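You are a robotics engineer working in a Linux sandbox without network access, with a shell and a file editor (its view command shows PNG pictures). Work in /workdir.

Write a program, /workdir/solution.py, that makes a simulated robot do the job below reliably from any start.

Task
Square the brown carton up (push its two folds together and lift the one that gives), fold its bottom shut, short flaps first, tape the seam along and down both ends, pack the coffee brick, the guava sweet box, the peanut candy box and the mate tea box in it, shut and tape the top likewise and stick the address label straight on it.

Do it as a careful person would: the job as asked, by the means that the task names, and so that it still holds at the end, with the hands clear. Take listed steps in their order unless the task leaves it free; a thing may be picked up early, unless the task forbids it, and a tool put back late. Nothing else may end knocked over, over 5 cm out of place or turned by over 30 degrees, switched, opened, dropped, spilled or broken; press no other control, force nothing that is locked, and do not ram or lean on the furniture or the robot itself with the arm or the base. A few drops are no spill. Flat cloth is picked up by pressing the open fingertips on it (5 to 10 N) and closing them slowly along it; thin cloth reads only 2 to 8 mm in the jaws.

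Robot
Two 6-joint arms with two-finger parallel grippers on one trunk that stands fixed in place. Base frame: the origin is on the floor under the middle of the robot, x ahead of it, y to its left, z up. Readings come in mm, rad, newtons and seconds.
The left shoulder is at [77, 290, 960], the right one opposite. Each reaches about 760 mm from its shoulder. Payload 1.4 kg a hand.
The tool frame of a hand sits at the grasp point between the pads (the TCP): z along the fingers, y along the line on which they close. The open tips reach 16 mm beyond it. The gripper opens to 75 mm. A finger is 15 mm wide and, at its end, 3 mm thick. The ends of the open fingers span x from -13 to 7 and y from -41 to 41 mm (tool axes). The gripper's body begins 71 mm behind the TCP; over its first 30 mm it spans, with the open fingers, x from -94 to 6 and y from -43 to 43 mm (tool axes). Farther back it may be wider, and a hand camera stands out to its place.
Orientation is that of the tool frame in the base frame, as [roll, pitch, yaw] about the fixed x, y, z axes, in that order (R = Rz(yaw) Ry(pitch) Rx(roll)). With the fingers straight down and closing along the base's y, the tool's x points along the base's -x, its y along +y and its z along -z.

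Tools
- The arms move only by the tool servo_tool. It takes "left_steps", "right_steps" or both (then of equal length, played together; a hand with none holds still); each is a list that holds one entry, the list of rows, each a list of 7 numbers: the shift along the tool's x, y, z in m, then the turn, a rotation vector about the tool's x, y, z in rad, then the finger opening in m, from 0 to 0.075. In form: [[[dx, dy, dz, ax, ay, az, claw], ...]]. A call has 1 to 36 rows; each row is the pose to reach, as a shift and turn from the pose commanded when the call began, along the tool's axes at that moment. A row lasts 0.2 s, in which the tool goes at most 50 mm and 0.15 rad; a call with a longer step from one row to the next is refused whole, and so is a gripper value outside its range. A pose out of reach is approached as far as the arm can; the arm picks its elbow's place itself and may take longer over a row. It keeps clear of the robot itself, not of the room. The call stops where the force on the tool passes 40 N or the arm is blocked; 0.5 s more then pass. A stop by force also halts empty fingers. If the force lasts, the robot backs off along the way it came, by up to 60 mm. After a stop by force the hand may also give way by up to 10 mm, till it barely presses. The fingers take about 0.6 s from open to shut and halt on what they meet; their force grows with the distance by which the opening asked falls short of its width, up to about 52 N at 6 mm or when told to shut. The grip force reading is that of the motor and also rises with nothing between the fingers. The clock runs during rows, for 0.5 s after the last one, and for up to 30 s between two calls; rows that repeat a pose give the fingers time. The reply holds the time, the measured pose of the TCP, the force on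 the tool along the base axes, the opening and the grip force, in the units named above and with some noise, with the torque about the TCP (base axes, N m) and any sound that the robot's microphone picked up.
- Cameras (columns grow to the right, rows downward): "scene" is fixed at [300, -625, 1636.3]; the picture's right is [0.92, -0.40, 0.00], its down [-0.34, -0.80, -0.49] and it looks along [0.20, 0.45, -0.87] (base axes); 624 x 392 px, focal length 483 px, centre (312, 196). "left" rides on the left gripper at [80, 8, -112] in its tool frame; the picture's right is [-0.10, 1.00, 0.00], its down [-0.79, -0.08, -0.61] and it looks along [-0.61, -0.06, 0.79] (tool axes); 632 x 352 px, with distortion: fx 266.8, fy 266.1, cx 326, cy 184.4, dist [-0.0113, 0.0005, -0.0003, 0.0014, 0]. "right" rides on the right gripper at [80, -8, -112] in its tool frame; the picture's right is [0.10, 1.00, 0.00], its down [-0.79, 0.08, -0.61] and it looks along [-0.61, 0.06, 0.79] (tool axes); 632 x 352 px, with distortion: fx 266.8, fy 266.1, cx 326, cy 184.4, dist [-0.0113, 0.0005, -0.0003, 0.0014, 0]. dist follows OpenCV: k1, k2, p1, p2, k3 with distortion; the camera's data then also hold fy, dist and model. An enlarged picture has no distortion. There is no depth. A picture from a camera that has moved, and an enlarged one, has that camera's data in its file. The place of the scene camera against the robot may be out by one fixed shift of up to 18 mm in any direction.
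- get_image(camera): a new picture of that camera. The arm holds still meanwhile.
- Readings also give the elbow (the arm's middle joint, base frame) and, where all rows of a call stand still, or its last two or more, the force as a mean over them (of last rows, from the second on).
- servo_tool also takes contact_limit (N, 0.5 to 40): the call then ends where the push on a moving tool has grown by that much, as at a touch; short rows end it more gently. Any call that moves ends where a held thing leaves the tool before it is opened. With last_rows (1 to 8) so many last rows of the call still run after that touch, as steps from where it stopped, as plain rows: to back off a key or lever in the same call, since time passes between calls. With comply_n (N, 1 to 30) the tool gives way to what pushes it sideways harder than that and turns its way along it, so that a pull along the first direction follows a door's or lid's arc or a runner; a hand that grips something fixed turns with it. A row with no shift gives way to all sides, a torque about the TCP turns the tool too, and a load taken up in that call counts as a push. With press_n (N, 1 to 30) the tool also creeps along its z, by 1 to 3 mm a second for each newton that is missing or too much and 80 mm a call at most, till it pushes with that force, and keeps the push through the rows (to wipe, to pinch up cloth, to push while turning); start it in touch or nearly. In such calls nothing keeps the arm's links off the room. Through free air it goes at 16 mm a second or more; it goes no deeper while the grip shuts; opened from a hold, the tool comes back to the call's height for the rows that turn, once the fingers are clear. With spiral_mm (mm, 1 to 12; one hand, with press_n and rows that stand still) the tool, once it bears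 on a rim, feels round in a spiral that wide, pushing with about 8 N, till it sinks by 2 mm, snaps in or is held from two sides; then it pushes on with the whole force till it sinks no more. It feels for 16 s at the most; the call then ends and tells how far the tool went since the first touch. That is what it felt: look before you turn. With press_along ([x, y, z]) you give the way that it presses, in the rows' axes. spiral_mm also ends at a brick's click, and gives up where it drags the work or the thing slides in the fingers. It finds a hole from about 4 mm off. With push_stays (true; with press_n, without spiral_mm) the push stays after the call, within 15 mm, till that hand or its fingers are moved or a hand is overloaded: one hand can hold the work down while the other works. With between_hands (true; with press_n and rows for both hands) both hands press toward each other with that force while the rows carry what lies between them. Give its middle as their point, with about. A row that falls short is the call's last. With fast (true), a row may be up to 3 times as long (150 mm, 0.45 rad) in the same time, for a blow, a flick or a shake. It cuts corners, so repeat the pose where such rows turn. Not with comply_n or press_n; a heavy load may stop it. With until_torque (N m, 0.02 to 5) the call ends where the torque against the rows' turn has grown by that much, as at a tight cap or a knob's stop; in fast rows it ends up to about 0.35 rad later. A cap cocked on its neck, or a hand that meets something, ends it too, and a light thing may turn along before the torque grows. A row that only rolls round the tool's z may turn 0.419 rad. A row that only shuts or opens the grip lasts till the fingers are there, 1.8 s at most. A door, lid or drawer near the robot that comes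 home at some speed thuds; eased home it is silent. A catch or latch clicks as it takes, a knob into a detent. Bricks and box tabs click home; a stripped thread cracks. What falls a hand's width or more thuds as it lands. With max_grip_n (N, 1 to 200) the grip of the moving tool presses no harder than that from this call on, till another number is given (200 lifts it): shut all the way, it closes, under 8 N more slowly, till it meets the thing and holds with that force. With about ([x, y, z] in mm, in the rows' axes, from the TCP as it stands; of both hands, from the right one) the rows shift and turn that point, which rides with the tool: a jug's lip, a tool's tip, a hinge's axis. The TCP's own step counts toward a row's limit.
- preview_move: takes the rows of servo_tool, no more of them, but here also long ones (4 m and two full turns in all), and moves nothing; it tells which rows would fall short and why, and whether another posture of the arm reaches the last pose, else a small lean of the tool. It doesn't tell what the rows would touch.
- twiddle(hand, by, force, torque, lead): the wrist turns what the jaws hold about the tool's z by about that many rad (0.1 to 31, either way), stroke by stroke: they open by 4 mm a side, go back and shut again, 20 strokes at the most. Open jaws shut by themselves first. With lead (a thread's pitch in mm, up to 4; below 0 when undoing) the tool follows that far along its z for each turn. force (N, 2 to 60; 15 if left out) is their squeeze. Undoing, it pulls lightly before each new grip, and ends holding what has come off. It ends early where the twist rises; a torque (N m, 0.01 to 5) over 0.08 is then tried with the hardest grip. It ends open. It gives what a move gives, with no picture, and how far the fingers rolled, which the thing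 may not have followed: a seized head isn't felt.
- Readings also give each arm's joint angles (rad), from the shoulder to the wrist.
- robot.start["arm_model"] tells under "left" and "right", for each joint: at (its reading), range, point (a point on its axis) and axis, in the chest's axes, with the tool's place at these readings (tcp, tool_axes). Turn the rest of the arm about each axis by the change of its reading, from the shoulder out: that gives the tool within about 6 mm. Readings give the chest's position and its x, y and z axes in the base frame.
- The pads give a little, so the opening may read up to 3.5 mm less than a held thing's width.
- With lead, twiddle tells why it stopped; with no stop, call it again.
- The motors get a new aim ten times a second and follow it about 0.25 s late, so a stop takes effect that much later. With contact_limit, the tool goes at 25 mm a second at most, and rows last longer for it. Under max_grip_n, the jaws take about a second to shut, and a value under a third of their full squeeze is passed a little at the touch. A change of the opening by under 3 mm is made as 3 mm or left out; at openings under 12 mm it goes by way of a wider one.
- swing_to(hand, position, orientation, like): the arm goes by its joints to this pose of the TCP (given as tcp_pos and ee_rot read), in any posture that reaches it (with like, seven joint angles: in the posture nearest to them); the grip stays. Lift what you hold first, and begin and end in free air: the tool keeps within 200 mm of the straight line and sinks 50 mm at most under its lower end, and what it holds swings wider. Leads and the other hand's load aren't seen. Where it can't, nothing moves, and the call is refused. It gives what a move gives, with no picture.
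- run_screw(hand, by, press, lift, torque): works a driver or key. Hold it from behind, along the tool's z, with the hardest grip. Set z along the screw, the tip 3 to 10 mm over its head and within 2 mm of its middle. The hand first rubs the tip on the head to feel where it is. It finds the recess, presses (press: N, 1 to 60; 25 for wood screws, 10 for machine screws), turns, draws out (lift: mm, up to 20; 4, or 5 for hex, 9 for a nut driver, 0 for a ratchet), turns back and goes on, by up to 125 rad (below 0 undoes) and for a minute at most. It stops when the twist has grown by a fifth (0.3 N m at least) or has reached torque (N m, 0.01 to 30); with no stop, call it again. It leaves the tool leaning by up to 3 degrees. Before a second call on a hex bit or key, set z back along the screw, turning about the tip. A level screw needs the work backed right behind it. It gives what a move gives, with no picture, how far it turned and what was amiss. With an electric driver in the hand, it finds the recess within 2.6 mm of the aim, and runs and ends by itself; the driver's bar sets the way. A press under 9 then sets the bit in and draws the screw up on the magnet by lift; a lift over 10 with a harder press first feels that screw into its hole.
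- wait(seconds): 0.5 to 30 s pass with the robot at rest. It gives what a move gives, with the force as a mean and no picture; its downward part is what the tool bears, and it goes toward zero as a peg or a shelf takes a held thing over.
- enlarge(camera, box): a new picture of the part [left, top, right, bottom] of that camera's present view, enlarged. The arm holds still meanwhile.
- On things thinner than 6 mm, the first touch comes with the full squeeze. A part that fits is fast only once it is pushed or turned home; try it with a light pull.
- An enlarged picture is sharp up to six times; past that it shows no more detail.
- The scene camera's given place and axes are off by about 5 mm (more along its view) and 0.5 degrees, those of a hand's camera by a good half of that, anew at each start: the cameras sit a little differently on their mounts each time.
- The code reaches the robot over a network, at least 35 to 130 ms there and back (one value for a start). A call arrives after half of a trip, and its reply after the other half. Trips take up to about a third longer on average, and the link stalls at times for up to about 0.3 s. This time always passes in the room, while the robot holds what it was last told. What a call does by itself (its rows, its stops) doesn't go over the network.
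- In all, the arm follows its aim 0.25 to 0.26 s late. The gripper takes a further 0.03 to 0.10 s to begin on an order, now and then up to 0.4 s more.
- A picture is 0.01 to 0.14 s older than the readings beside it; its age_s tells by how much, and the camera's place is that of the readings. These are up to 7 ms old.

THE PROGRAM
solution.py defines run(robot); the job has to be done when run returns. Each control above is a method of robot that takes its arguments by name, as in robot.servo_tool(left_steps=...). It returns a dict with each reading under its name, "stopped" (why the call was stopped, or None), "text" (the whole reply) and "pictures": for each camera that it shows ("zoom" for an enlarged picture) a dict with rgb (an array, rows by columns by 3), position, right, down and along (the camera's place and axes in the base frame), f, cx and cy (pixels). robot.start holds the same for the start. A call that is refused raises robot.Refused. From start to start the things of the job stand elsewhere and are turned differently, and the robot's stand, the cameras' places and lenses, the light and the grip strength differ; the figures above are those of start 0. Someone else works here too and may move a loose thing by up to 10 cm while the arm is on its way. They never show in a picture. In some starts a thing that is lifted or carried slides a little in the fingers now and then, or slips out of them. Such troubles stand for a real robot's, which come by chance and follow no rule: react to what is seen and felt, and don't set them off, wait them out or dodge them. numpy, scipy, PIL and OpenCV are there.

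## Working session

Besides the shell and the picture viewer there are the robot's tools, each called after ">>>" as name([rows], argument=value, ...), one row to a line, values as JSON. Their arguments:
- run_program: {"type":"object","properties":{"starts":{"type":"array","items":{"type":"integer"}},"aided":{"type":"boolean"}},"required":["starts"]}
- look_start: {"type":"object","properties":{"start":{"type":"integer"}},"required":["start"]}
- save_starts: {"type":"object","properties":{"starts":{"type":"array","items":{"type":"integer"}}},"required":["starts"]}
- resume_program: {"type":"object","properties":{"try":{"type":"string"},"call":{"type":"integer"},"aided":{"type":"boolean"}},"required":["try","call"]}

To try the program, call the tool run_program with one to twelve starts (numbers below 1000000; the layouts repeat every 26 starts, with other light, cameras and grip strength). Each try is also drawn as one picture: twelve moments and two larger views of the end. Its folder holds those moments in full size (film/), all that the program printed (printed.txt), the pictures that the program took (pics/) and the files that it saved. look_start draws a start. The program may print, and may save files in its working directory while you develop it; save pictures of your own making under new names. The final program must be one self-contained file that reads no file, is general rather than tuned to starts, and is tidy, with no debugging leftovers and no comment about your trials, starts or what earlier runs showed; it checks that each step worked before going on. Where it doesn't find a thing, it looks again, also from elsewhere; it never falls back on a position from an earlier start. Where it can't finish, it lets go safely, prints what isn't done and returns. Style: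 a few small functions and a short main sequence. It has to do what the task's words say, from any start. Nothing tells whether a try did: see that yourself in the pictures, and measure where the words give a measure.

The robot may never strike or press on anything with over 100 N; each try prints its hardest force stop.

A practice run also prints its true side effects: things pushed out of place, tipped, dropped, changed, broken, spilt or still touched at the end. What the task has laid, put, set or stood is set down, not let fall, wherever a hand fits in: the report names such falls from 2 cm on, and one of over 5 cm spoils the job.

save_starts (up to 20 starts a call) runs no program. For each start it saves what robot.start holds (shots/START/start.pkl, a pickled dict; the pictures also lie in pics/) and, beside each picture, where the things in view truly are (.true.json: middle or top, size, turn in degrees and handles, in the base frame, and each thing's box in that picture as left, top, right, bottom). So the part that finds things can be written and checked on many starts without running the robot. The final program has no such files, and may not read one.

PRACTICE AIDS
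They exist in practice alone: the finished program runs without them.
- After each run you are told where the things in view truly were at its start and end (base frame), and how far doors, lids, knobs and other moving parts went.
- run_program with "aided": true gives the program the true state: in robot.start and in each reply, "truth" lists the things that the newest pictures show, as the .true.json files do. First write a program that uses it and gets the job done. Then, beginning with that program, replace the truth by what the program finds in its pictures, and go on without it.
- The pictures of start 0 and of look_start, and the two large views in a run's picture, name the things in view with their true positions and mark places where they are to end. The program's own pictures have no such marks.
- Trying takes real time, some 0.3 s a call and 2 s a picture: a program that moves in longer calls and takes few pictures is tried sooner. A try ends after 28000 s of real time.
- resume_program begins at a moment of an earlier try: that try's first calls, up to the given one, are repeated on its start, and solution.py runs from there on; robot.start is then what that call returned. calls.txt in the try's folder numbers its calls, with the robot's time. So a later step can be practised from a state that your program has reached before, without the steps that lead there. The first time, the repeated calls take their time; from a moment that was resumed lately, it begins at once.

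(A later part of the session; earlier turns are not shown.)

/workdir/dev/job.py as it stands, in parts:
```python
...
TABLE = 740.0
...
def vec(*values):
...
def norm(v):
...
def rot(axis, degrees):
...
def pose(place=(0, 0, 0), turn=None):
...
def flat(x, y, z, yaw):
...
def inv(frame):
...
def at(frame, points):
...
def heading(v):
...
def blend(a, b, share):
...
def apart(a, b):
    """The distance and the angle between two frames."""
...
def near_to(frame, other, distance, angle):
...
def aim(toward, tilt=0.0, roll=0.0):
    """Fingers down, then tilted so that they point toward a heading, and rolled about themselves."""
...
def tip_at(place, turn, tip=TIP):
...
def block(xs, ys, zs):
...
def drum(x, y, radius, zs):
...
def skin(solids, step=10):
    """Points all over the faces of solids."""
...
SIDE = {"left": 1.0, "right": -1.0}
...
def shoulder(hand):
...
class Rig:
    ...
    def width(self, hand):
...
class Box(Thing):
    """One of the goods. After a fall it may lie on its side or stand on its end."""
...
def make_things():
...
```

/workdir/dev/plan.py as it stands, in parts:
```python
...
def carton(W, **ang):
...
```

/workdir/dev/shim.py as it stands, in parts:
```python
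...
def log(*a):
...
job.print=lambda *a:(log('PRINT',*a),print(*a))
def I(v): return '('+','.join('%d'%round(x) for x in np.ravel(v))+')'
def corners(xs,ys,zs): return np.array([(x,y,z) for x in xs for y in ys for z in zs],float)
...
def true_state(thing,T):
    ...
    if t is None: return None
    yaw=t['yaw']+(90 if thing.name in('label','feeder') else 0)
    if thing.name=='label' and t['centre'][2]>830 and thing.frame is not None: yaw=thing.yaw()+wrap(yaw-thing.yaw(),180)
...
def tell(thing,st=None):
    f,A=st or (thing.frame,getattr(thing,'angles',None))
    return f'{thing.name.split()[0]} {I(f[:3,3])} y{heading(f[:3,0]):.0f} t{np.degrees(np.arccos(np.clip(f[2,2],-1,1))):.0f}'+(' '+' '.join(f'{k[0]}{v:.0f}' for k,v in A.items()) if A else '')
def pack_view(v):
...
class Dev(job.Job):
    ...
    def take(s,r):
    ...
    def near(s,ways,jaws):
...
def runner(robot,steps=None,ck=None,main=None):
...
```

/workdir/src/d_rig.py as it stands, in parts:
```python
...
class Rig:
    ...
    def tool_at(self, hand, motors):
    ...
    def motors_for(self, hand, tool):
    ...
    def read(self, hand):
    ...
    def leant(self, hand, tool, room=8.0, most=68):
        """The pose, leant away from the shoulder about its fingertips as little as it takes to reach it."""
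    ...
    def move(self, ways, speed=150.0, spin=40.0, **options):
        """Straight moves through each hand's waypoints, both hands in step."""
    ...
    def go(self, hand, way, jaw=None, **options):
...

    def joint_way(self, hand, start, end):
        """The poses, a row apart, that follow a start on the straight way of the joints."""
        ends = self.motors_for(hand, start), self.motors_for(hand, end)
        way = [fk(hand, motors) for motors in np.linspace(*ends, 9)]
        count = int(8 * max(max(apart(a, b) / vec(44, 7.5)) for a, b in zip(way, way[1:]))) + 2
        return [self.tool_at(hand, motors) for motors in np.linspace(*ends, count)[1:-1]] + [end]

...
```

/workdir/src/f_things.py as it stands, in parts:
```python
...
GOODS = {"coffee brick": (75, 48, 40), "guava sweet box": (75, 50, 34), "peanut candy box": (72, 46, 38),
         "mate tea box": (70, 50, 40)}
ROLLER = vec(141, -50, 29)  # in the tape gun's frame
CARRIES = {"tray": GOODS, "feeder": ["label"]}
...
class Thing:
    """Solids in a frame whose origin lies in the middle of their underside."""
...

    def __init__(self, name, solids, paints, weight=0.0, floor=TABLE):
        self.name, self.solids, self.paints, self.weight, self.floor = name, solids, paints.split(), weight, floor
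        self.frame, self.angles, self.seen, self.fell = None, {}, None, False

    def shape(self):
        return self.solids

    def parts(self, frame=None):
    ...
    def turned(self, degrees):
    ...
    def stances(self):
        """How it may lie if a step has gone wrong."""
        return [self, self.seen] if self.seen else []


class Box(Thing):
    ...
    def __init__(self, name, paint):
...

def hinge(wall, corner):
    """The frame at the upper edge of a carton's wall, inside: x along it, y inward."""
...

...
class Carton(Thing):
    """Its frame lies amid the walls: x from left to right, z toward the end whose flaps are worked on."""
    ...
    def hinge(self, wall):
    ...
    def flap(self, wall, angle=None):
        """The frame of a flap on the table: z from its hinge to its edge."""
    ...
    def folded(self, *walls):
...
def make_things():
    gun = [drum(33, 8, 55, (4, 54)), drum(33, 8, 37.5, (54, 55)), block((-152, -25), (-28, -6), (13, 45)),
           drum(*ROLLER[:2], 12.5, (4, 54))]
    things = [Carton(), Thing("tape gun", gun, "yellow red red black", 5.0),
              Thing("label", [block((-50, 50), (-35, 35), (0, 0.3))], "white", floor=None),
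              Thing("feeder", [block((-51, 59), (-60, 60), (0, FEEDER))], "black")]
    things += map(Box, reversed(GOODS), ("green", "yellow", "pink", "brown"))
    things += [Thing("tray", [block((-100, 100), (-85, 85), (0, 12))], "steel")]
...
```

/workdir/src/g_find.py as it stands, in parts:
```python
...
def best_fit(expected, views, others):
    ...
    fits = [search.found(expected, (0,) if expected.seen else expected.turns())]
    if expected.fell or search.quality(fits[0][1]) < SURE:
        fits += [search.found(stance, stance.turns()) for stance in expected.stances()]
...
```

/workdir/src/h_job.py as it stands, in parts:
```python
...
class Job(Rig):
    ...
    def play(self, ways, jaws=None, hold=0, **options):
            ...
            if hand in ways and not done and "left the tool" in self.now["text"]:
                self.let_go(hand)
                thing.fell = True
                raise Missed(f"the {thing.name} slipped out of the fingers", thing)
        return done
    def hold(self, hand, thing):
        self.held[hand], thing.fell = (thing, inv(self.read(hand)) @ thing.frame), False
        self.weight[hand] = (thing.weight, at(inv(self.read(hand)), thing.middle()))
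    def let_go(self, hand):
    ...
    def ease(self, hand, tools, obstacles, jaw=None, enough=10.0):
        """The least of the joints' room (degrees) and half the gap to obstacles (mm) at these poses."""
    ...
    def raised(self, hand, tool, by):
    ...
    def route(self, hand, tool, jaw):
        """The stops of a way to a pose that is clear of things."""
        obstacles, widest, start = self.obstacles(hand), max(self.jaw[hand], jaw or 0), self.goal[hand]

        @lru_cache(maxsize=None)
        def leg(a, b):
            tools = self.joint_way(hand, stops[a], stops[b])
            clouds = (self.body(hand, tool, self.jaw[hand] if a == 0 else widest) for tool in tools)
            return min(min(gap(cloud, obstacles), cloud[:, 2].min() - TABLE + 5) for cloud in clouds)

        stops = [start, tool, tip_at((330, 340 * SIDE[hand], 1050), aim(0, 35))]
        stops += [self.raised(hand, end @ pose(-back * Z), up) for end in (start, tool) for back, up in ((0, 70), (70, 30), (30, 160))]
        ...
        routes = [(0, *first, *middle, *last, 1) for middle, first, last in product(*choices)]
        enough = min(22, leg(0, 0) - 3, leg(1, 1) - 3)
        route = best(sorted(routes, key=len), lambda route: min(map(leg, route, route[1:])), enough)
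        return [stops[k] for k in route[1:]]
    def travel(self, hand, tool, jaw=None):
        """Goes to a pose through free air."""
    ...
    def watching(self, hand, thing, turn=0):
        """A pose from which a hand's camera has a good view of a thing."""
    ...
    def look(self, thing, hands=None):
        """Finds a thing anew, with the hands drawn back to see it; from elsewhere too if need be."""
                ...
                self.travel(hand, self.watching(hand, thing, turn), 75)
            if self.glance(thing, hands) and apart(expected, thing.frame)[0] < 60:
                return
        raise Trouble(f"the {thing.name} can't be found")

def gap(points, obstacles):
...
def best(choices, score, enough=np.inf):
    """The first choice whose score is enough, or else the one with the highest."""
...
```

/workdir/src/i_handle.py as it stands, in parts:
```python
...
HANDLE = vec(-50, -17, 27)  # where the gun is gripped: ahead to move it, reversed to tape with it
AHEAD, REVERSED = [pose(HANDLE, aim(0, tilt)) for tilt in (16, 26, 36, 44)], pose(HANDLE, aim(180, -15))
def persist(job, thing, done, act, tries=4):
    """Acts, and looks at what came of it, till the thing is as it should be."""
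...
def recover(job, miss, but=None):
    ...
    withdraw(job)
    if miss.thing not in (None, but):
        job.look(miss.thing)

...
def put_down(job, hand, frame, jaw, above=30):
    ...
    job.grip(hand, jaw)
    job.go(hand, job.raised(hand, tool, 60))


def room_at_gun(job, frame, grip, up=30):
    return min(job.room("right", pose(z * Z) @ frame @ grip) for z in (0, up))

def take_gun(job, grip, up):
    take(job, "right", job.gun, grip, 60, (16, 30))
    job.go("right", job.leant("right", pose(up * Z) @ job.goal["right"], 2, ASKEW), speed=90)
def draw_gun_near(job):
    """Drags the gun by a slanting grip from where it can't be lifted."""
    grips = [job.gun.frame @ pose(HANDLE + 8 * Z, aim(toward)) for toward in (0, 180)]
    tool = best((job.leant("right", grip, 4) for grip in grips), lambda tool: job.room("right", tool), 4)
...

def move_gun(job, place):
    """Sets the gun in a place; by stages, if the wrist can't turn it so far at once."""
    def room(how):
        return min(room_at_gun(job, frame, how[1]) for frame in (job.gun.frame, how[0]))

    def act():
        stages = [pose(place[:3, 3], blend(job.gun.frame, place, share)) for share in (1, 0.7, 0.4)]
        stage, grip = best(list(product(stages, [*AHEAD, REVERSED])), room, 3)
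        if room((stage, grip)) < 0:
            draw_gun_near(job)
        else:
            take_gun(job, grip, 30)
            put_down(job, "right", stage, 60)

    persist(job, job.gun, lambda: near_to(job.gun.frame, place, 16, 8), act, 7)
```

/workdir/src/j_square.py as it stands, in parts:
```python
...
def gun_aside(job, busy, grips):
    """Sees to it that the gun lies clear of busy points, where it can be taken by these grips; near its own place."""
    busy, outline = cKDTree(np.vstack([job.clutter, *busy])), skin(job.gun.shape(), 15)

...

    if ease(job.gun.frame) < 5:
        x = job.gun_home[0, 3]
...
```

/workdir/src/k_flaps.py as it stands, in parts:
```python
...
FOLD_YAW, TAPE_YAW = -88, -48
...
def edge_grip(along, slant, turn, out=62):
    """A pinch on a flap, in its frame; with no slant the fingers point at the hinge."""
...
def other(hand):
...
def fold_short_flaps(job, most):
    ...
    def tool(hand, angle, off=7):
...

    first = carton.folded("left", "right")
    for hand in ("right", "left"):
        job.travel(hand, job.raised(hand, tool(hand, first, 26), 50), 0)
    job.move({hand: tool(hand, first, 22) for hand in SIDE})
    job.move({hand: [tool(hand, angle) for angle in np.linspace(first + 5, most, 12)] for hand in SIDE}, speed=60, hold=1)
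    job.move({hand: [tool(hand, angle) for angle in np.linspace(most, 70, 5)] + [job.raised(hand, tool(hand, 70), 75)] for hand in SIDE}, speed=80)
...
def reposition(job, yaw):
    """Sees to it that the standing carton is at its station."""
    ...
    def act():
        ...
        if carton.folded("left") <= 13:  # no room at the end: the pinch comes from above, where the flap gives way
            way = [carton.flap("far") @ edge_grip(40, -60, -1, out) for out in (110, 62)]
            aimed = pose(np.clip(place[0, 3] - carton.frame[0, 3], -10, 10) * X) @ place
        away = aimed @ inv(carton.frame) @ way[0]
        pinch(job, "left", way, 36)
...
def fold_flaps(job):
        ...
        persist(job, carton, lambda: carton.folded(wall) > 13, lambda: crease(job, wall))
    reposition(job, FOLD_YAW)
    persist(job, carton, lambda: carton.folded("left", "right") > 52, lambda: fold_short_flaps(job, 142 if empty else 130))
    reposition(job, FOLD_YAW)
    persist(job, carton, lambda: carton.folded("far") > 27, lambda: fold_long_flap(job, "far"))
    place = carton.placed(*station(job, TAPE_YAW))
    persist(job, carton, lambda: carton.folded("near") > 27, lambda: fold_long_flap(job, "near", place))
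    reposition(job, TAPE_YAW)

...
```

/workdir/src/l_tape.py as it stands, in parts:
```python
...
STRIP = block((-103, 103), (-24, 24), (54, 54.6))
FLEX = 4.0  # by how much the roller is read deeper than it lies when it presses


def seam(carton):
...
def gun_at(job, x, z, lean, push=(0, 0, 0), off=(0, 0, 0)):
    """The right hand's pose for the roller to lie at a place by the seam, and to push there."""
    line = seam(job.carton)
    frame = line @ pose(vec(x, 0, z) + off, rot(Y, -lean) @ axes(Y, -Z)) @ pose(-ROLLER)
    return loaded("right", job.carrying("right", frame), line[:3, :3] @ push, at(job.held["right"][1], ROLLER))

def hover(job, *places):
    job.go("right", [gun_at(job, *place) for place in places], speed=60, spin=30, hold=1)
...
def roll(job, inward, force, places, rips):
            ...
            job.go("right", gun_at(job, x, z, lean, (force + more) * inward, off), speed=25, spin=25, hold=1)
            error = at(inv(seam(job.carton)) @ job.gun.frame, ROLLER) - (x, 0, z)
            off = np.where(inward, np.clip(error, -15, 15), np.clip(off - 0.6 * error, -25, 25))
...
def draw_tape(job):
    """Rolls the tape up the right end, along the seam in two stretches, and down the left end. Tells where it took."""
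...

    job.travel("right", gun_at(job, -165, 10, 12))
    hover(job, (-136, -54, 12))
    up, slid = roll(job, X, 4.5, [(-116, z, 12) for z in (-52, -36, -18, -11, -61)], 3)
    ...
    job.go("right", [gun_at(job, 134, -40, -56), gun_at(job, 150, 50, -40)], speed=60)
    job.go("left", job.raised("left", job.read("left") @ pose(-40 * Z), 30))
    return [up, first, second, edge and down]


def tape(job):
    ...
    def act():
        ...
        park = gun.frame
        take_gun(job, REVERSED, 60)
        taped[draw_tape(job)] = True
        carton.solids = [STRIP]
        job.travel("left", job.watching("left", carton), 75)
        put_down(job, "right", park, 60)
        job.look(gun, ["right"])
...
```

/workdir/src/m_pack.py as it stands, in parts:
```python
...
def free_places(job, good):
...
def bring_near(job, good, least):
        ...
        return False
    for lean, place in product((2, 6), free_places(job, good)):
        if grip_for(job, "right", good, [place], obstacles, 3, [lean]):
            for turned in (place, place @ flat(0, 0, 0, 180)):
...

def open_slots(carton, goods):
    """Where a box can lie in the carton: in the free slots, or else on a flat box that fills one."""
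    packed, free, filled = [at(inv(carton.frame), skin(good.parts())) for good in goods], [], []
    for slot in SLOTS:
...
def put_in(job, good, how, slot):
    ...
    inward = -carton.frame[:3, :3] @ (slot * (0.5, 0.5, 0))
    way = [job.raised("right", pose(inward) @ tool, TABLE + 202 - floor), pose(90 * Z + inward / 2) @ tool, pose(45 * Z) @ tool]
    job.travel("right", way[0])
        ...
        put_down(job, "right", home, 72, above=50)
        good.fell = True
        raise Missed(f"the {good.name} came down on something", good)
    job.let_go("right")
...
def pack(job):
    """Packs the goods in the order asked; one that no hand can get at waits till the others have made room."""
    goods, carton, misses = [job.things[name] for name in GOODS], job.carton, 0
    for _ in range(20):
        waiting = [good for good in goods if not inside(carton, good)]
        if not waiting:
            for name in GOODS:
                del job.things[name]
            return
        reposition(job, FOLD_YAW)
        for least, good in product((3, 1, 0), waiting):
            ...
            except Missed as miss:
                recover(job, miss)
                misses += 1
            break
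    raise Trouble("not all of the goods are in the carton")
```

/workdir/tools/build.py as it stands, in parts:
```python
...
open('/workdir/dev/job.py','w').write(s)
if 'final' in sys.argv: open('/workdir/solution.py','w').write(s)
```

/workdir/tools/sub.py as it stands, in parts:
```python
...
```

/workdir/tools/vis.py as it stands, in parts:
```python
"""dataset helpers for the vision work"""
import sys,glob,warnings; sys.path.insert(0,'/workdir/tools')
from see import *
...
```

```bash
cd /workdir && cat > /tmp/e.py <<'EOF'
import sys; sys.path.insert(0,'/workdir/tools')
from sub import sub
# routes
sub('src/d_rig.py','''    def joint_way(self, hand, start, end):
        """The poses, a row apart, that follow a start on the straight way of the joints."""''','''    def joint_way(self, hand, start, end, per_row=1):
        """The poses that follow a start on the straight way of the joints."""''')
sub('src/d_rig.py','count = int(8 * max(','count = int(8 * per_row * max(')
sub('src/h_job.py','''        """The stops of a way to a pose that is clear of things."""
        obstacles, widest, start = self.obstacles(hand), max(self.jaw[hand], jaw or 0), self.goal[hand]

        @lru_cache(maxsize=None)
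        def leg(a, b):
            tools = self.joint_way(hand, stops[a], stops[b])
            clouds = (self.body(hand, tool, self.jaw[hand] if a == 0 else widest) for tool in tools)
            return min(min(gap(cloud, obstacles), cloud[:, 2].min() - TABLE + 5) for cloud in clouds)

        stops =''','''        """The stops of a way to a pose that is clear of things; only near its ends may it be as tight as they are."""
        obstacles, widest, start = self.obstacles(hand), max(self.jaw[hand], jaw or 0), self.goal[hand]

        def clearance(place, opening):
            cloud = self.body(hand, place, opening)
            return min(gap(cloud, obstacles), cloud[:, 2].min() - TABLE + 5)

        def needed(place):
            return min(np.interp(apart(place, end)[0], (70, 130), (least, 22)) for end, least in ends)

        @lru_cache(maxsize=None)
        def leg(a, b):
            opening = self.jaw[hand] if a == 0 and b > 1 else widest
            return min(clearance(place, opening) - needed(place) for place in self.joint_way(hand, stops[a], stops[b], 2.5))

        ends = [(end, min(clearance(end, widest) - 3, 22)) for end in (start, tool)]
        stops =''')
sub('src/h_job.py','''        enough = min(22, leg(0, 0) - 3, leg(1, 1) - 3)
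        route = best(sorted(routes, key=len), lambda route: min(map(leg, route, route[1:])), enough)''','''        route = best(sorted(routes, key=len), lambda route: min(map(leg, route, route[1:])), 0)''')
sub('src/h_job.py','''                self.let_go(hand)
                thing.fell = True
''','''                self.let_go(hand)
''')
sub('src/h_job.py','''        self.held[hand], thing.fell = (thing, inv(self.read(hand)) @ thing.frame), False''','''        self.held[hand] = (thing, inv(self.read(hand)) @ thing.frame)''')
sub('src/h_job.py','''apart(expected, thing.frame)[0] < 60:
                return''','''apart(expected, thing.frame)[0] < 60:
                thing.upset = False
                return''')
# things
sub('src/f_things.py','''    def __init__(self, name, solids, paints, weight=0.0, floor=TABLE):
        self.name, self.solids, self.paints, self.weight, self.floor = name, solids, paints.split(), weight, floor
        self.frame, self.angles, self.seen, self.fell = None, {}, None, False

    def shape(self):
        return self.solids
''','''    def __init__(self, name, solids, paints, weight=0.0, floor=TABLE, falls=()):
        self.name, self.solids, self.paints, self.weight, self.floor = name, solids, paints.split(), weight, floor
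        self.frame, self.angles, self.seen = None, {}, None
        self.lie, self.falls, self.upset = np.eye(4), falls, False  # once upset, it may lie turned in these ways

    def shape(self):
        return [at(self.lie, solid) for solid in self.solids]

    def height(self):
        return max(solid[..., 2].max() for solid in self.shape())

    def resting(self, turn):
        """How it lies in its frame when it is so turned."""
        corners = np.vstack([np.vstack(solid) for solid in self.solids]) @ turn.T
        return pose(-(corners.min(0) + corners.max(0) * (1, 1, 0)) / (2, 2, 1), turn)
''')
s=open('/workdir/src/f_things.py').read()
a=s.index('        return [self, self.seen] if self.seen else []'); b=s.index('def hinge(wall')
s=s[:a]+'''        if not (self.upset and self.falls):
            return [self, self.seen] if self.seen else []
        twins = [copy(self) for _ in range(len(self.falls) + 1)]
        for twin, lie in zip(twins, [np.eye(4), *map(self.resting, self.falls)]):
            twin.lie = lie
        return twins


'''+s[b:]
open('/workdir/src/f_things.py','w').write(s)
sub('src/f_things.py','''    things = [Carton(), Thing("tape gun", gun, "yellow red red black", 5.0),''','''    falls = rot(X, 180), rot(X, 90) @ rot(Z, 6.7), rot(X, -90) @ rot(Z, -21.5)
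    things = [Carton(), Thing("tape gun", gun, "yellow red red black", 5.0, falls=falls),''')
sub('src/f_things.py','''    things += map(Box, reversed(GOODS), ("green", "yellow", "pink", "brown"))''','''    things += [Thing(name, [block(*np.outer(GOODS[name], (-0.5, 0.5))) + GOODS[name][2] / 2 * Z], paint, 1.5, TABLE + 3.5,
                     (rot(X, 90), rot(Y, 90))) for name, paint in zip(reversed(GOODS), ("green", "yellow", "pink", "brown"))]''')
sub('src/g_find.py','if expected.fell or','if expected.upset or')
sub('src/i_handle.py','''    if miss.thing not in (None, but):
        job.look(miss.thing)''','''    if miss.thing:
        miss.thing.upset = True
        if miss.thing is not but:
            job.look(miss.thing)''')
sub('src/i_handle.py','''pose(HANDLE + 8 * Z, aim(toward))''','''pose(at(job.gun.lie, HANDLE) + 8 * Z, aim(toward))''')
sub('src/i_handle.py','''def move_gun(job, place):
    """Sets the gun in a place; by stages, if the wrist can't turn it so far at once."""
    def room(how):
        return min(room_at_gun(job, frame, how[1]) for frame in (job.gun.frame, how[0]))

    def act():
        stages = [pose(place[:3, 3], blend(job.gun.frame, place, share)) for share in (1, 0.7, 0.4)]
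        stage, grip = best(list(product(stages, [*AHEAD, REVERSED])), room, 3)
        if room((stage, grip)) < 0:
            draw_gun_near(job)
        else:
            take_gun(job, grip, 30)
            put_down(job, "right", stage, 60)

    persist(job, job.gun, lambda: near_to(job.gun.frame, place, 16, 8), act, 7)''','''def carry_gun(job, places, way_out=60 * Z):
    """Sets the gun in the first of some places that one grip allows, or else draws it near."""
    def room(how):
        return min(room_at_gun(job, frame, how[1]) for frame in (job.gun.frame, how[0]))

    grips = [pose(at(job.gun.lie, HANDLE) - HANDLE) @ grip for grip in (*AHEAD, REVERSED)]
    place, grip = best(list(product(places, grips)), room, 3)
    if room((place, grip)) < 0:
        draw_gun_near(job)
    else:
        take_gun(job, grip, 30)
        put_down(job, "right", place, 60)


def topple_gun(job):
    """Pushes the gun over from its edge, so that its cap comes uppermost."""
    body = job.gun.frame @ job.gun.lie
    spots = [at(body, (33, 8, z)) + up * Z for z, up in ((85, 110), (85, 40), (-15, 40), (-15, 110))]
    way = [job.leant("right", tip_at(spot, aim(heading(spot - shoulder("right")))), 4) for spot in spots]
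    job.travel("right", way[0], 0)
    job.go("right", way[1:], speed=60)


def right_gun(job):
    """Sees to it that a gun that has fallen lies cap up; from its back it is first stood on its edge."""
    gun = job.gun

    def act():
        if gun.lie[2, 2] < -0.5:
            on_edge = gun.resting(rot(X, -105) @ rot(Z, -10)) @ inv(gun.lie)
            carry_gun(job, [flat(520, -580, TABLE, yaw) @ on_edge for yaw in (-120, -100, -140)])
        else:
            topple_gun(job)
        gun.upset = True

    persist(job, gun, lambda: gun.lie[2, 2] > 0.5, act, 8)


def move_gun(job, place):
    """Sets the gun in a place; by stages, if the wrist can't turn it so far at once."""
    def act():
        right_gun(job)
        carry_gun(job, [pose(place[:3, 3], blend(job.gun.frame, place, share)) for share in (1, 0.7, 0.4)])

    persist(job, job.gun, lambda: near_to(job.gun.frame @ job.gun.lie, place, 16, 8), act, 7)''')
sub('src/i_handle.py','def carry_gun(job, places, way_out=60 * Z):','def carry_gun(job, places):')
sub('src/i_handle.py','''    job.go(hand, job.raised(hand, tool, 60))


def room_at''','''    job.go(hand, job.raised(hand, tool, 60) if tool[2, 2] < -0.5 else tool @ pose(-90 * Z))


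def room_at''')
sub('src/j_square.py','''    if ease(job.gun.frame) < 5:''','''    right_gun(job)
    if ease(job.gun.frame) < 5:''')
sub('src/j_square.py','skin(job.gun.shape(), 15)','skin(job.gun.solids, 15)')
# taping
sub('src/l_tape.py','pose(vec(x, 0, z) + off,','pose(vec(x, 0, z) + off + DROOP * Y,')
sub('src/l_tape.py','ROLLER) - (x, 0, z)','ROLLER) - (x, DROOP, z)')
sub('src/l_tape.py','pose(vec(x, 0, z) + off + DROOP * Y,','pose(vec(x, DROOP, z) + off,')
sub('src/l_tape.py','''when it presses
''','''when it presses
DROOP = -3.0  # and how far beside the seam, as the gun's weight bends the wrist
''')
sub('src/l_tape.py','''def hover(job''','''def way_to_carton(job):
    """The right hand's way with the gun, which stays low and is turned on its nose before it comes near."""
    start, end = job.goal["right"], gun_at(job, -165, -54, 12)
    joints = np.r_[job.motors_for("right", start)[0], job.motors_for("right", end)[1:]]
    tools = job.joint_way("right", start, job.tool_at("right", joints))
    return [pose((TABLE + 28 - job.body("right", tool)[:, 2].min()) * Z) @ tool for tool in tools] + [end]


def hover(job''')
sub('src/l_tape.py','''    job.travel("right", gun_at(job, -165, 10, 12))
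''','')
sub('src/l_tape.py','''    job.go("left", job.raised("left", job.read("left") @ pose(-40 * Z), 30))
''','''    job.go("left", job.raised("left", job.read("left") @ pose(-40 * Z), 30))
    job.go("right", [gun_at(job, 0, 50, -10), gun_at(job, -165, 45, 5)], speed=200)
''')
sub('src/l_tape.py','''        take_gun(job, REVERSED, 60)
        taped[draw_tape(job)] = True
        carton.solids = [STRIP]
        job.travel("left", job.watching("left", carton), 75)
''','''        take_gun(job, REVERSED, 30)
        way = way_to_carton(job)
        job.go("right", way, speed=220)
        taped[draw_tape(job)] = True
        carton.solids = [STRIP]
        job.go("right", way[-2::-1], speed=220)
''')
# flaps
sub('src/k_flaps.py','''    first = carton.folded("left", "right")
    for hand in ("right", "left"):
        job.travel(hand, job.raised(hand, tool(hand, first, 26), 50), 0)
    job.move({hand: tool(hand, first, 22) for hand in SIDE})
    job.move({hand: [tool(hand, angle) for angle in np.linspace(first + 5, most, 12)] for hand in SIDE}, speed=60, hold=1)''','''    reposition(job, FOLD_YAW)
    first, angles = carton.angles, np.linspace(carton.folded("left", "right") + 5, most, 12)
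    for hand in ("right", "left"):
        job.travel(hand, job.raised(hand, tool(hand, first[hand], 26), 50), 0)
    job.move({hand: tool(hand, first[hand], 22) for hand in SIDE})
    ahead = {hand: first[hand] + (first[hand] - first[other(hand)]) / 2 for hand in SIDE}  # so pressed, it holds against the other
    job.move({hand: [tool(hand, max(angle, ahead[hand])) for angle in angles] for hand in SIDE}, speed=60, hold=1)''')
sub('src/k_flaps.py','''    reposition(job, FOLD_YAW)
    persist(job, carton, lambda: carton.folded("left", "right") > 52''','''    persist(job, carton, lambda: carton.folded("left", "right") > 52''')
sub('src/k_flaps.py','''            way = [carton.flap("far") @ edge_grip(40, -60, -1, out) for out in (110, 62)]
            aimed = pose(np.clip(place[0, 3] - carton.frame[0, 3], -10, 10) * X) @ place
''','''            ways = ([carton.flap(wall) @ edge_grip(k * along, -k * slant, -k, out) for out in (110, 62)]
                    for (wall, k), along, slant in product((("far", 1), ("near", -1)), (40, 60), (60, 50)))
            obstacles = job.obstacles(*SIDE, carton)
            way = best(ways, lambda way: job.ease("left", [*way, place @ inv(carton.frame) @ way[0]], obstacles, 36), 5)
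            aimed = pose(np.clip(place[0, 3] - carton.frame[0, 3], -10, 10) * X) @ place
''')
# packing
sub('src/m_pack.py','''    way = [job.raised("right", pose(inward) @ tool, TABLE + 202 - floor), pose(90 * Z + inward / 2) @ tool, pose(45 * Z) @ tool]''','''    way = [job.raised("right", pose(share * inward) @ tool, TABLE + up - floor) for share, up in ((1, 202), (1, 160), (0, 112))]
    way.append(pose(45 * Z) @ tool)''')
sub('src/m_pack.py','''        good.fell = True
''','')
sub('src/m_pack.py','''    for lean, place in product((2, 6), free_places(job, good)):
        if grip_for(job, "right", good, [place], obstacles, 3, [lean]):''','''    for (lean, room), place in product(((2, 7), (6, 5), (6, 3)), free_places(job, good)):
        if grip_for(job, "right", good, [place], obstacles, room, [lean]):''')
sub('src/m_pack.py','''    goods, carton, misses = [job.things[name] for name in GOODS], job.carton, 0
    for _ in range(20):
        waiting = [good for good in goods if not inside(carton, good)]
        if not waiting:
            for name in GOODS:
                del job.things[name]
            return
        reposition(job, FOLD_YAW)''','''    waiting, packed, carton, misses = [job.things[name] for name in GOODS], [], job.carton, 0
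    for _ in range(20):
        for good in [good for good in waiting if inside(carton, good)]:
            packed.append(at(inv(carton.frame), skin(good.parts())))
            waiting.remove(job.things.pop(good.name))
        if not waiting:
            return
        reposition(job, FOLD_YAW)''')
sub('src/m_pack.py','open_slots(carton, goods)\n','open_slots(packed)\n')
sub('src/m_pack.py','''def open_slots(carton, goods):
    """Where a box can lie in the carton: in the free slots, or else on a flat box that fills one."""
    packed, free, filled = [at(inv(carton.frame), skin(good.parts())) for good in goods], [], []''','''def open_slots(packed):
    """Where a box can lie among those in the carton: in the free slots, or else on a flat box that fills one."""
    free, filled = [], []''')
sub('src/m_pack.py','''                recover(job, miss)
                misses += 1''','''                recover(job, miss)
                job.look(carton, ["right"])
                misses += 1''')
EOF
python3 /tmp/e.py && grep -n "fell\|Box" src/*.py dev/shim.py tools/ev.py tools/one.py; time tools/d.sh 0-9 0 12 5 8
```

```text
== 12 parkT:1084 L carton 1 | fold_long_flap:1543 L 3 j4 | stick_label:1915 L feeder 3 | dab:1908 hands 2 | pics 107 | real 71 s, sim 907 s, 390 calls
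== 0 parkT:1084 L carton 1 | fold_long_flap:1543 L 2 j4 | stick_label:1915 L feeder 4 | dab:1908 hands 2 | pics 111 | real 72 s, sim 934 s, 406 calls
== 8 fold_short_flaps:1516 R 2 j4 | stick_label:1915 L feeder 3 | dab:1908 hands 2 | pics 107 | real 74 s, sim 908 s, 392 calls
== 5 parkT:1084 L carton 1 | fold_long_flap:1543 L 2 j4 | stick_label:1915 L feeder 4 | dab:1908 hands 2 | pics 97 | real 81 s, sim 862 s, 367 calls
real	2m32.577s
user	4m51.192s
sys	0m0.479s
```

```bash
cd /workdir && grep -B1 -A1 "park.*carton" /tmp/dry0/log.txt | head -5; python3 - <<'EOF'
import sys; sys.path.insert(0,'/workdir/tools')
from sub import sub
sub('dev/shim.py','def I(v)','''class Box(job.Thing): pass
job.Box=Box; FALLS={n:t.falls for n,t in make_things().items()}
def _set(s,d):
    s.__dict__.update(d)
    if 'lie' not in d: s.lie=np.eye(4); s.falls=FALLS.get(s.name,()); s.upset=d.get('fell',False)
job.Thing.__setstate__=_set
def I(v)''')
sub('dev/shim.py','''    yaw=t['yaw']+(90''','''    if thing.name=='tape gun' and t['tilt']>45:
        c=vec(*t['centre']); d=c-t['handles'][0]; f=flat(0,0,TABLE,heading(d)-heading(thing.lie[:3,:3]@(94,17,0)))
        return pose((c-at(f@thing.lie,(0,0,29)))*(1,1,0))@f,None
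    yaw=t['yaw']+(90''')
sub('dev/shim.py','''    return f'{thing.name.split()[0]} {I(f[:3,3])}''','''    return f'{thing.name.split()[0]}{"" if thing.lie[2,2]>.9 else " LIE"+I(thing.lie[2,:3])} {I(f[:3,3])}''')
EOF
grep CK runs/090_start36/log.txt runs/090_start37/log.txt runs/090_start41/log.txt | grep "CK 0"
cat > solution.py <<'EOF'
import sys; sys.path.insert(0,'/workdir/dev')
from shim import *
OPT.update(truth=False,gun=False)
def tt(g):
    t=g.truth['red tape gun']; log('   TRUE',t['centre'],t['yaw'],t['tilt'])
def main(g):
    gun=g.gun
    for yaw in (-120,-90):
        carry_gun(g,[flat(520,-580,TABLE,y)@gun.resting(rot(X,-75)@rot(Z,-10)) for y in (60,80,40)])
        gun.upset=True; g.look(gun); tt(g)
        body=gun.frame@gun.lie
        spots=[at(body,(33,8,58-z))+up*Z for z,up in ((85,110),(85,40),(-15,40),(-15,110))]
        way=[g.leant("right",tip_at(spot,aim(heading(spot-shoulder("right")))),4) for spot in spots]
        g.travel("right",way[0],0); g.go("right",way[1:],speed=60)
        gun.upset=True; g.look(gun); tt(g)
        right_gun(g); tt(g)
        move_gun(g,g.gun_home); tt(g)
        break
def run(robot):
    s={67:37}
    import glob,os
    me=os.environ.get('X')
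    best_=min(glob.glob('/workdir/runs/090_start*/ck_2.pkl'),key=lambda f:norm(vec(*pickle.load(open(f,'rb'))['now']['right_tcp_pos'])-robot.start['right_tcp_pos']))
    runner(robot,None,best_,main)
EOF
grep "CK 2" runs/090_start3[67]/log.txt runs/090_start41/log.txt
```

```text
>> 1
!! near open_up>park:1084 (travel) left carton 1
>> 2
runs/090_start36/log.txt:CK 0 call 67
runs/090_start37/log.txt:CK 0 call 67
runs/090_start41/log.txt:CK 0 call 67
runs/090_start36/log.txt:CK 2 call 201
runs/090_start37/log.txt:CK 2 call 219
runs/090_start41/log.txt:CK 2 call 238
```

```bash
cd /workdir && cat >> dev/shim.py <<'EOF'
def auto_ck(robot,pattern):
    import glob
    def off(f): n=pickle.load(open(f,'rb'))['now']; return sum(norm(vec(*n[h+'_tcp_pos'])-robot.start[h+'_tcp_pos']) for h in SIDE)+abs(n['time_s']-robot.start['time_s'])
    return min(glob.glob('/workdir/runs/'+pattern),key=off)
EOF
python3 - <<'EOF'
s=open('/workdir/solution.py').read()
s=s[:s.index('def run(')]+"def run(robot): runner(robot,None,auto_ck(robot,'090_*/ck_3.pkl'),main)\n"
open('/workdir/solution.py','w').write(s)
EOF
python3 tools/build.py; grep "CK 3" runs/090_start3[67]/log.txt runs/090_start41/log.txt
```

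```text
runs/090_start37/log.txt:CK 3 call 296
runs/090_start41/log.txt:CK 3 call 300
```

>>> resume_program(try="090_start37", call=296, aided=true)

```text
start 37: the program ran to its end; ended at 856 s after 93 calls; force stops 0; side effects: none; picture: runs/094_start37/film.png
truly, at the start (base frame, mm): brown carton middle [398.0, -199.0, 742.0], turned -88.0 degrees; coffee brick middle [399.0, -22.0, 764.0], turned 83.0 degrees; brown carton inside top [353.0, -201.0, 818.0], turned -88.0 degrees; guava sweet box middle [416.0, 77.0, 761.0], turned 78.0 degrees; peanut candy box middle [314.0, -8.0, 763.0], turned 80.0 degrees; mate tea box middle [331.0, 91.0, 764.0], turned 84.0 degrees; address label middle [522.0, 50.0, 815.0], turned -90.0 degrees; brown carton left bottom flap middle [312.0, -177.0, 748.0], turned to 0.0 degrees (shut 90.0, open 0.0); brown carton front bottom flap middle [309.0, -202.0, 742.0], turned to 0.0 degrees (shut 90.0, open 0.0); brown carton left wall middle [397.0, -174.0, 748.0], turned to 2.0 degrees (shut 90.0, open 0.0); brown carton back bottom flap middle [313.0, -352.0, 751.0], turned to 0.0 degrees (shut 90.0, open 0.0); brown carton left top flap middle [482.0, -172.0, 748.0], turned to 0.0 degrees (shut 90.0, open 0.0); brown carton front top flap middle [486.0, -197.0, 742.0], turned to 0.0 degrees (shut 90.0, open 0.0); brown carton back wall middle [402.0, -349.0, 751.0], turned to 178.0 degrees (shut 90.0, open 0.0); pantry tray middle [365.0, 34.0, 746.0], turned 81.0 degrees; brown carton right bottom flap middle [317.0, -377.0, 744.0], turned to -0.0 degrees (shut 90.0, open 0.0)
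truly, at the end (base frame, mm): brown carton middle [375.0, -274.0, 866.0], turned -48.0 degrees; coffee brick middle [399.0, -22.0, 764.0], turned 83.0 degrees; brown carton inside top [431.0, -222.0, 911.0], turned -48.0 degrees; guava sweet box middle [416.0, 77.0, 761.0], turned 78.0 degrees; peanut candy box middle [314.0, -8.0, 763.0], turned 80.0 degrees; mate tea box middle [331.0, 91.0, 764.0], turned 84.0 degrees; address label middle [522.0, 50.0, 815.0], turned -90.0 degrees; red tape gun middle [408.0, -518.0, 769.0], turned 5.0 degrees; brown carton front bottom flap middle [403.0, -248.0, 917.0], turned to 90.3 degrees (shut 90.0, open 0.0); brown carton front top flap middle [375.0, -274.0, 778.0], turned to -0.1 degrees (shut 90.0, open 0.0); brown carton right wall middle [500.0, -297.0, 866.0], turned to 89.8 degrees (shut 90.0, open 0.0); brown carton right bottom flap middle [475.0, -269.0, 913.0], turned to 90.0 degrees (shut 90.0, open 0.0); brown carton right top flap middle [500.0, -297.0, 782.0], turned to -0.0 degrees (shut 90.0, open 0.0); brown carton left bottom flap middle [388.0, -175.0, 913.0], turned to 90.0 degrees (shut 90.0, open 0.0); brown carton back bottom flap middle [460.0, -196.0, 917.0], turned to 90.3 degrees (shut 90.0, open 0.0)
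truly, parts that move: brown carton left bottom flap turns from 90 (shut) to 0 (open) degrees: 0 at the start, 0 to 127 on the way, 90 at the end; brown carton front bottom flap turns from 90 (shut) to 0 (open) degrees: 0 at the start, -1.8 to 90.3 on the way, 90.3 at the end; brown carton left wall turns from 90 (shut) to 0 (open) degrees: 2 at the start, 2 to 135 on the way, 89.8 at the end; brown carton back bottom flap turns from 90 (shut) to 0 (open) degrees: 0 at the start, -13.1 to 90.3 on the way, 90.3 at the end; brown carton left top flap turns from 90 (shut) to 0 (open) degrees: 0 at the start, 0 to 2.5 on the way, 1.2 at the end; brown carton front top flap turns from 90 (shut) to 0 (open) degrees: 0 at the start, -0.1 to 1.5 on the way, -0.1 at the end; brown carton back wall turns from 90 (shut) to 0 (open) degrees: 178 at the start, 45 to 178 on the way, 90.2 at the end; brown carton right bottom flap turns from 90 (shut) to 0 (open) degrees: -0 at the start, -0.2 to 130.6 on the way, 90 at the end
```

```bash
cd /workdir && cut -c1-170 runs/094_start37/log.txt
```

```text
[299 t=649] L20 take_gun>take:1180 tape (414,-599,740) y46 t0 e(1,0,0) q35
[317 t=677] L21  tape LIE(0,-1,0) (508,-579,740) y61 t0 e(-7,-11,0) y11 q35
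[320 t=688] L22  tape LIE(0,-1,0) (506,-580,740) y61 t0 e(-2,-1,0) q33
   TRUE [515.0, -568.0, 789.0] 61.0 90
[325 t=706] L23  tape LIE(0,-1,0) (450,-550,740) y82 t0 e(-1,2,0) q38
[328 t=718] L24  tape LIE(0,-1,0) (447,-552,740) y81 t0 e(-3,0,0) q32
   TRUE [453.0, -539.0, 789.0] 82.0 90
[333 t=736] L25 right_gun tape LIE(0,-1,0) (508,-563,740) y70 t0 e(-1,-1,0) q34
[336 t=741] L26 right_gun tape LIE(0,-1,0) (507,-564,740) y70 t0 e(-2,-1,0) q37
[341 t=756] L27 right_gun tape LIE(0,-1,0) (557,-587,740) y53 t0 e(0,-1,0) q35
[346 t=772] L28 right_gun tape LIE(0,-1,0) (589,-620,740) y37 t0 e(-3,-4,0) q38
[351 t=788] L29 right_gun tape (665,-723,740) y16 t0 e(-3,-2,0) q41
[354 t=794] L30 right_gun tape (666,-723,740) y16 t0 e(-2,-2,0) q39
   TRUE [668.0, -721.0, 769.0] 15.0 0
[363 t=813] L31 move_gun tape (624,-722,740) y-8 t0 e(3,-3,0) q41
[372 t=830] L32 move_gun tape (557,-699,740) y-18 t0 e(0,-5,0) q41
[374 t=832] L33 move_gun tape (556,-699,740) y-18 t0 e(-1,-5,0) q39
[376 t=836] L34 take_gun>take:1180 tape (556,-698,740) y-17 t0 e(-1,-4,0) q35
[389 t=856] L35 move_gun tape (407,-520,740) y5 t0 e(-1,-2,0) q38
   TRUE [408.0, -518.0, 769.0] 5.0 0
real 240 s, sim 856 s, 389 calls
```

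```bash
cd /workdir && cat > /tmp/e.py <<'EOF'
import sys; sys.path.insert(0,'/workdir/tools')
from sub import sub
s=open('/workdir/src/i_handle.py').read()
a=s.index('def topple_gun'); b=s.index('def move_gun')
s=s[:a]+'''def right_gun(job):
    """Sees to it that the gun lies cap up; after a fall it is rolled back, by a quarter turn at a time."""
    gun = job.gun

    def act():
        way = -1 if gun.lie[2, 1] > 0.5 else 1
        rolled = gun.resting(rot(X, 73 * way) @ gun.lie[:3, :3] @ rot(Z, -10)) @ inv(gun.lie)
        carry_gun(job, [flat(510, -570, TABLE, yaw - 90 * way) @ rolled for yaw in (-30, -10, -50)])
        gun.upset = True

    persist(job, gun, lambda: gun.lie[2, 2] > 0.5, act, 8)


'''+s[b:]
open('/workdir/src/i_handle.py','w').write(s)
sub('src/i_handle.py','''def take_gun(job, grip, up):
    take(job, "right", job.gun, grip, 60, (16, 30))''','''def on_edge(gun):
    return abs(gun.lie[2, 2]) < 0.5


def take_gun(job, grip, up):
    thickness = 52 if on_edge(job.gun) else 23
    take(job, "right", job.gun, grip, min(thickness + 37, 75), (thickness - 7, thickness + 7))''')
sub('src/i_handle.py','''    place, grip = best(list(product(places, grips)), room, 3)''','''    if on_edge(job.gun):
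        grips = [pose(at(job.gun.lie, ROLL) + 42 * Z, aim(toward, tilt)) for tilt in (0, 25, -25) for toward in (0, 180)]
    place, grip = best(list(product(places, grips)), room, 3)''')
sub('src/i_handle.py','''        put_down(job, "right", place, 60)''','''        put_down(job, "right", place, min(job.width("right") + 38, 75))''')
sub('src/f_things.py','''ROLLER = vec(141, -50, 29)  # in''','''ROLL, ROLLER = vec(33, 8, 29), vec(141, -50, 29)  # in''')
sub('src/f_things.py','drum(33, 8, 55, (4, 54)), drum(33, 8, 37.5, (54, 55))','drum(*ROLL[:2], 55, (4, 54)), drum(*ROLL[:2], 37.5, (54, 55))')
EOF
python3 /tmp/e.py; python3 tools/build.py
cat > solution.py <<'EOF'
import sys; sys.path.insert(0,'/workdir/dev')
from shim import *
OPT.update(truth=False,gun=False)
def tt(g):
    t=g.truth['red tape gun']; log('   TRUE',t['centre'],t['yaw'],t['tilt'])
def main(g):
    gun=g.gun
    for k in range(2):
        carry_gun(g,[flat(520,-580,TABLE,y)@gun.resting(rot(X,-73)@gun.lie[:3,:3]@rot(Z,-10))@inv(gun.lie) for y in (60,80,40)])
        gun.upset=True; g.look(gun); tt(g)
    right_gun(g); tt(g)
    move_gun(g,g.gun_home); tt(g)
def run(robot): runner(robot,None,auto_ck(robot,'090_*/ck_3.pkl'),main)
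EOF
```

```text
(no output)
```

>>> resume_program(try="090_start37", call=296, aided=true)

```text
start 37: the program ran to its end; ended at 658 s after 8 calls; force stops 0; side effects: none; picture: runs/095_start37/film.png
truly, at the start (base frame, mm): brown carton middle [398.0, -199.0, 742.0], turned -88.0 degrees; coffee brick middle [399.0, -22.0, 764.0], turned 83.0 degrees; brown carton inside top [353.0, -201.0, 818.0], turned -88.0 degrees; guava sweet box middle [416.0, 77.0, 761.0], turned 78.0 degrees; peanut candy box middle [314.0, -8.0, 763.0], turned 80.0 degrees; mate tea box middle [331.0, 91.0, 764.0], turned 84.0 degrees; address label middle [522.0, 50.0, 815.0], turned -90.0 degrees; brown carton left bottom flap middle [312.0, -177.0, 748.0], turned to 0.0 degrees (shut 90.0, open 0.0); brown carton front bottom flap middle [309.0, -202.0, 742.0], turned to 0.0 degrees (shut 90.0, open 0.0); brown carton left wall middle [397.0, -174.0, 748.0], turned to 2.0 degrees (shut 90.0, open 0.0); brown carton back bottom flap middle [313.0, -352.0, 751.0], turned to 0.0 degrees (shut 90.0, open 0.0); brown carton left top flap middle [482.0, -172.0, 748.0], turned to 0.0 degrees (shut 90.0, open 0.0); brown carton front top flap middle [486.0, -197.0, 742.0], turned to 0.0 degrees (shut 90.0, open 0.0); brown carton back wall middle [402.0, -349.0, 751.0], turned to 178.0 degrees (shut 90.0, open 0.0); pantry tray middle [365.0, 34.0, 746.0], turned 81.0 degrees; brown carton right bottom flap middle [317.0, -377.0, 744.0], turned to -0.0 degrees (shut 90.0, open 0.0)
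truly, at the end (base frame, mm): brown carton middle [375.0, -274.0, 866.0], turned -48.0 degrees; brown carton inside top [431.0, -222.0, 911.0], turned -48.0 degrees; guava sweet box middle [416.0, 77.0, 761.0], turned 78.0 degrees; peanut candy box middle [314.0, -8.0, 763.0], turned 80.0 degrees; mate tea box middle [331.0, 91.0, 764.0], turned 84.0 degrees; address label middle [522.0, 50.0, 815.0], turned -90.0 degrees; brown carton left bottom flap middle [388.0, -175.0, 913.0], turned to 90.0 degrees (shut 90.0, open 0.0); brown carton left wall middle [363.0, -147.0, 866.0], turned to 89.8 degrees (shut 90.0, open 0.0); brown carton back bottom flap middle [460.0, -196.0, 917.0], turned to 90.3 degrees (shut 90.0, open 0.0); brown carton front bottom flap middle [403.0, -248.0, 917.0], turned to 90.3 degrees (shut 90.0, open 0.0); red tape gun middle [513.0, -681.0, 769.0], turned 50.0 degrees; brown carton back wall middle [488.0, -170.0, 866.0], turned to 90.2 degrees (shut 90.0, open 0.0); brown carton right bottom flap middle [475.0, -269.0, 913.0], turned to 90.0 degrees (shut 90.0, open 0.0); brown carton left top flap middle [363.0, -147.0, 782.0], turned to 1.2 degrees (shut 90.0, open 0.0); brown carton right wall middle [500.0, -297.0, 866.0], turned to 89.8 degrees (shut 90.0, open 0.0); pantry tray middle [365.0, 34.0, 746.0], turned 81.0 degrees
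truly, parts that move: brown carton left bottom flap turns from 90 (shut) to 0 (open) degrees: 0 at the start, 0 to 90 on the way, 90 at the end; brown carton front bottom flap turns from 90 (shut) to 0 (open) degrees: 0 at the start, 0 to 90.3 on the way, 90.3 at the end; brown carton left wall turns from 90 (shut) to 0 (open) degrees: 2 at the start, 2 to 89.8 on the way, 89.8 at the end; brown carton back bottom flap turns from 90 (shut) to 0 (open) degrees: 0 at the start, 0 to 90.3 on the way, 90.3 at the end; brown carton left top flap turns from 90 (shut) to 0 (open) degrees: 0 at the start, 0 to 1.2 on the way, 1.2 at the end; brown carton front top flap turns from 90 (shut) to 0 (open) degrees: 0 at the start, -0.1 to 0 on the way, -0.1 at the end; brown carton back wall turns from 90 (shut) to 0 (open) degrees: 178 at the start, 90.2 to 178 on the way, 90.2 at the end; brown carton right bottom flap turns from 90 (shut) to 0 (open) degrees: -0 at the start, -0 to 90 on the way, 90 at the end
```

```bash
cd /workdir && cut -c1-170 runs/095_start37/log.txt; grep put_down runs/095_start37/trace.txt | cut -c1-100 | head -20
```

```text
[299 t=649] L20 take_gun>take:1180 tape (414,-599,740) y46 t0 e(1,0,0) q35
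  # 304 put_down><genexpr>:1074 stopped in row 9 (right hand): the held thing left the tool; the commanded pose is now the measured one
 k, stop in enumerate(stops)):
           ~~~~~~~~~~^^^^^^^^^^^^^^^^^^^^^^^^^^^^^^^^
  File "/workdir/dev/job.py", line 392, in swing
    return self.play({hand: self.joint_way(hand, self.goal[hand], tool)}, None if jaw is None else {hand: jaw}, **options)
           ~~~~~~~~~^^^^^^^^^^^^^^^^^^^^^^^^^^^^^^^^^^^^^^^^^^^^^^^^^^^^^^^^^^^^^^^^^^^^^^^^^^^^^^^^^^^^^^^^^^^^^^^^^^^^^^
  File "/workdir/dev/shim.py", line 105, in play
    try: return super().play(ways,jaws,hold,**o)
                ~~~~~~~~~~~~^^^^^^^^^^^^^^^^^^^^
  File "/workdir/dev/job.py", line 1008, in play
    raise Missed(f"the {thing.name} slipped out of the fingers", thing)
job.Missed: the tape gun slipped out of the fingers

real 21 s, sim 658 s, 304 calls
```

```bash
cd /workdir && cat > solution.py <<'EOF'
import sys; sys.path.insert(0,'/workdir/dev')
from shim import *
OPT.update(truth=False,gun=False)
def tt(g):
    t=g.truth['red tape gun']; log('   TRUE',t['centre'],t['yaw'],t['tilt'])
def main(g):
    gun=g.gun
    def act():
        carry_gun(g,[flat(520,-580,TABLE,y)@gun.resting(rot(X,-73)@gun.lie[:3,:3]@rot(Z,-10))@inv(gun.lie) for y in (60,80,40)])
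        gun.upset=True
    persist(g,gun,lambda:gun.lie[2,2]<-.5,act,5); tt(g)
    right_gun(g); tt(g)
    move_gun(g,g.gun_home); tt(g)
def run(robot): runner(robot,None,auto_ck(robot,'090_*/ck_3.pkl'),main)
EOF
```

```text
(no output)
```

>>> resume_program(try="090_start37", call=296, aided=true)

```text
start 37: the program ran to its end; ended at 770 s after 60 calls; force stops 0; side effects: none; picture: runs/096_start37/film.png
truly, at the start (base frame, mm): brown carton middle [398.0, -199.0, 742.0], turned -88.0 degrees; coffee brick middle [399.0, -22.0, 764.0], turned 83.0 degrees; brown carton inside top [353.0, -201.0, 818.0], turned -88.0 degrees; guava sweet box middle [416.0, 77.0, 761.0], turned 78.0 degrees; peanut candy box middle [314.0, -8.0, 763.0], turned 80.0 degrees; mate tea box middle [331.0, 91.0, 764.0], turned 84.0 degrees; address label middle [522.0, 50.0, 815.0], turned -90.0 degrees; brown carton left bottom flap middle [312.0, -177.0, 748.0], turned to 0.0 degrees (shut 90.0, open 0.0); brown carton front bottom flap middle [309.0, -202.0, 742.0], turned to 0.0 degrees (shut 90.0, open 0.0); brown carton left wall middle [397.0, -174.0, 748.0], turned to 2.0 degrees (shut 90.0, open 0.0); brown carton back bottom flap middle [313.0, -352.0, 751.0], turned to 0.0 degrees (shut 90.0, open 0.0); brown carton left top flap middle [482.0, -172.0, 748.0], turned to 0.0 degrees (shut 90.0, open 0.0); brown carton front top flap middle [486.0, -197.0, 742.0], turned to 0.0 degrees (shut 90.0, open 0.0); brown carton back wall middle [402.0, -349.0, 751.0], turned to 178.0 degrees (shut 90.0, open 0.0); pantry tray middle [365.0, 34.0, 746.0], turned 81.0 degrees; brown carton right bottom flap middle [317.0, -377.0, 744.0], turned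 to -0.0 degrees (shut 90.0, open 0.0)
truly, at the end (base frame, mm): brown carton middle [375.0, -274.0, 866.0], turned -48.0 degrees; brown carton inside top [431.0, -222.0, 911.0], turned -48.0 degrees; guava sweet box middle [416.0, 77.0, 761.0], turned 78.0 degrees; peanut candy box middle [314.0, -8.0, 763.0], turned 80.0 degrees; mate tea box middle [331.0, 91.0, 764.0], turned 84.0 degrees; address label middle [522.0, 50.0, 815.0], turned -90.0 degrees; red tape gun middle [430.0, -565.0, 769.0], turned 54.0 degrees; brown carton right wall middle [500.0, -297.0, 866.0], turned to 89.8 degrees (shut 90.0, open 0.0); brown carton right bottom flap middle [475.0, -269.0, 913.0], turned to 90.0 degrees (shut 90.0, open 0.0); brown carton front bottom flap middle [403.0, -248.0, 917.0], turned to 90.3 degrees (shut 90.0, open 0.0); brown carton right top flap middle [500.0, -297.0, 782.0], turned to -0.0 degrees (shut 90.0, open 0.0); brown carton front top flap middle [375.0, -274.0, 778.0], turned to -0.1 degrees (shut 90.0, open 0.0); brown carton back bottom flap middle [460.0, -196.0, 917.0], turned to 90.3 degrees (shut 90.0, open 0.0); brown carton left bottom flap middle [388.0, -175.0, 913.0], turned to 90.0 degrees (shut 90.0, open 0.0)
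truly, parts that move: brown carton left bottom flap turns from 90 (shut) to 0 (open) degrees: 0 at the start, 0 to 90 on the way, 90 at the end; brown carton front bottom flap turns from 90 (shut) to 0 (open) degrees: 0 at the start, 0 to 90.3 on the way, 90.3 at the end; brown carton left wall turns from 90 (shut) to 0 (open) degrees: 2 at the start, 2 to 89.8 on the way, 89.8 at the end; brown carton back bottom flap turns from 90 (shut) to 0 (open) degrees: 0 at the start, 0 to 90.3 on the way, 90.3 at the end; brown carton left top flap turns from 90 (shut) to 0 (open) degrees: 0 at the start, 0 to 1.2 on the way, 1.2 at the end; brown carton front top flap turns from 90 (shut) to 0 (open) degrees: 0 at the start, -0.1 to 0 on the way, -0.1 at the end; brown carton back wall turns from 90 (shut) to 0 (open) degrees: 178 at the start, 90.2 to 178 on the way, 90.2 at the end; brown carton right bottom flap turns from 90 (shut) to 0 (open) degrees: -0 at the start, -0 to 90 on the way, 90 at the end
Once more, as the tape gun slipped out of the fingers.
```

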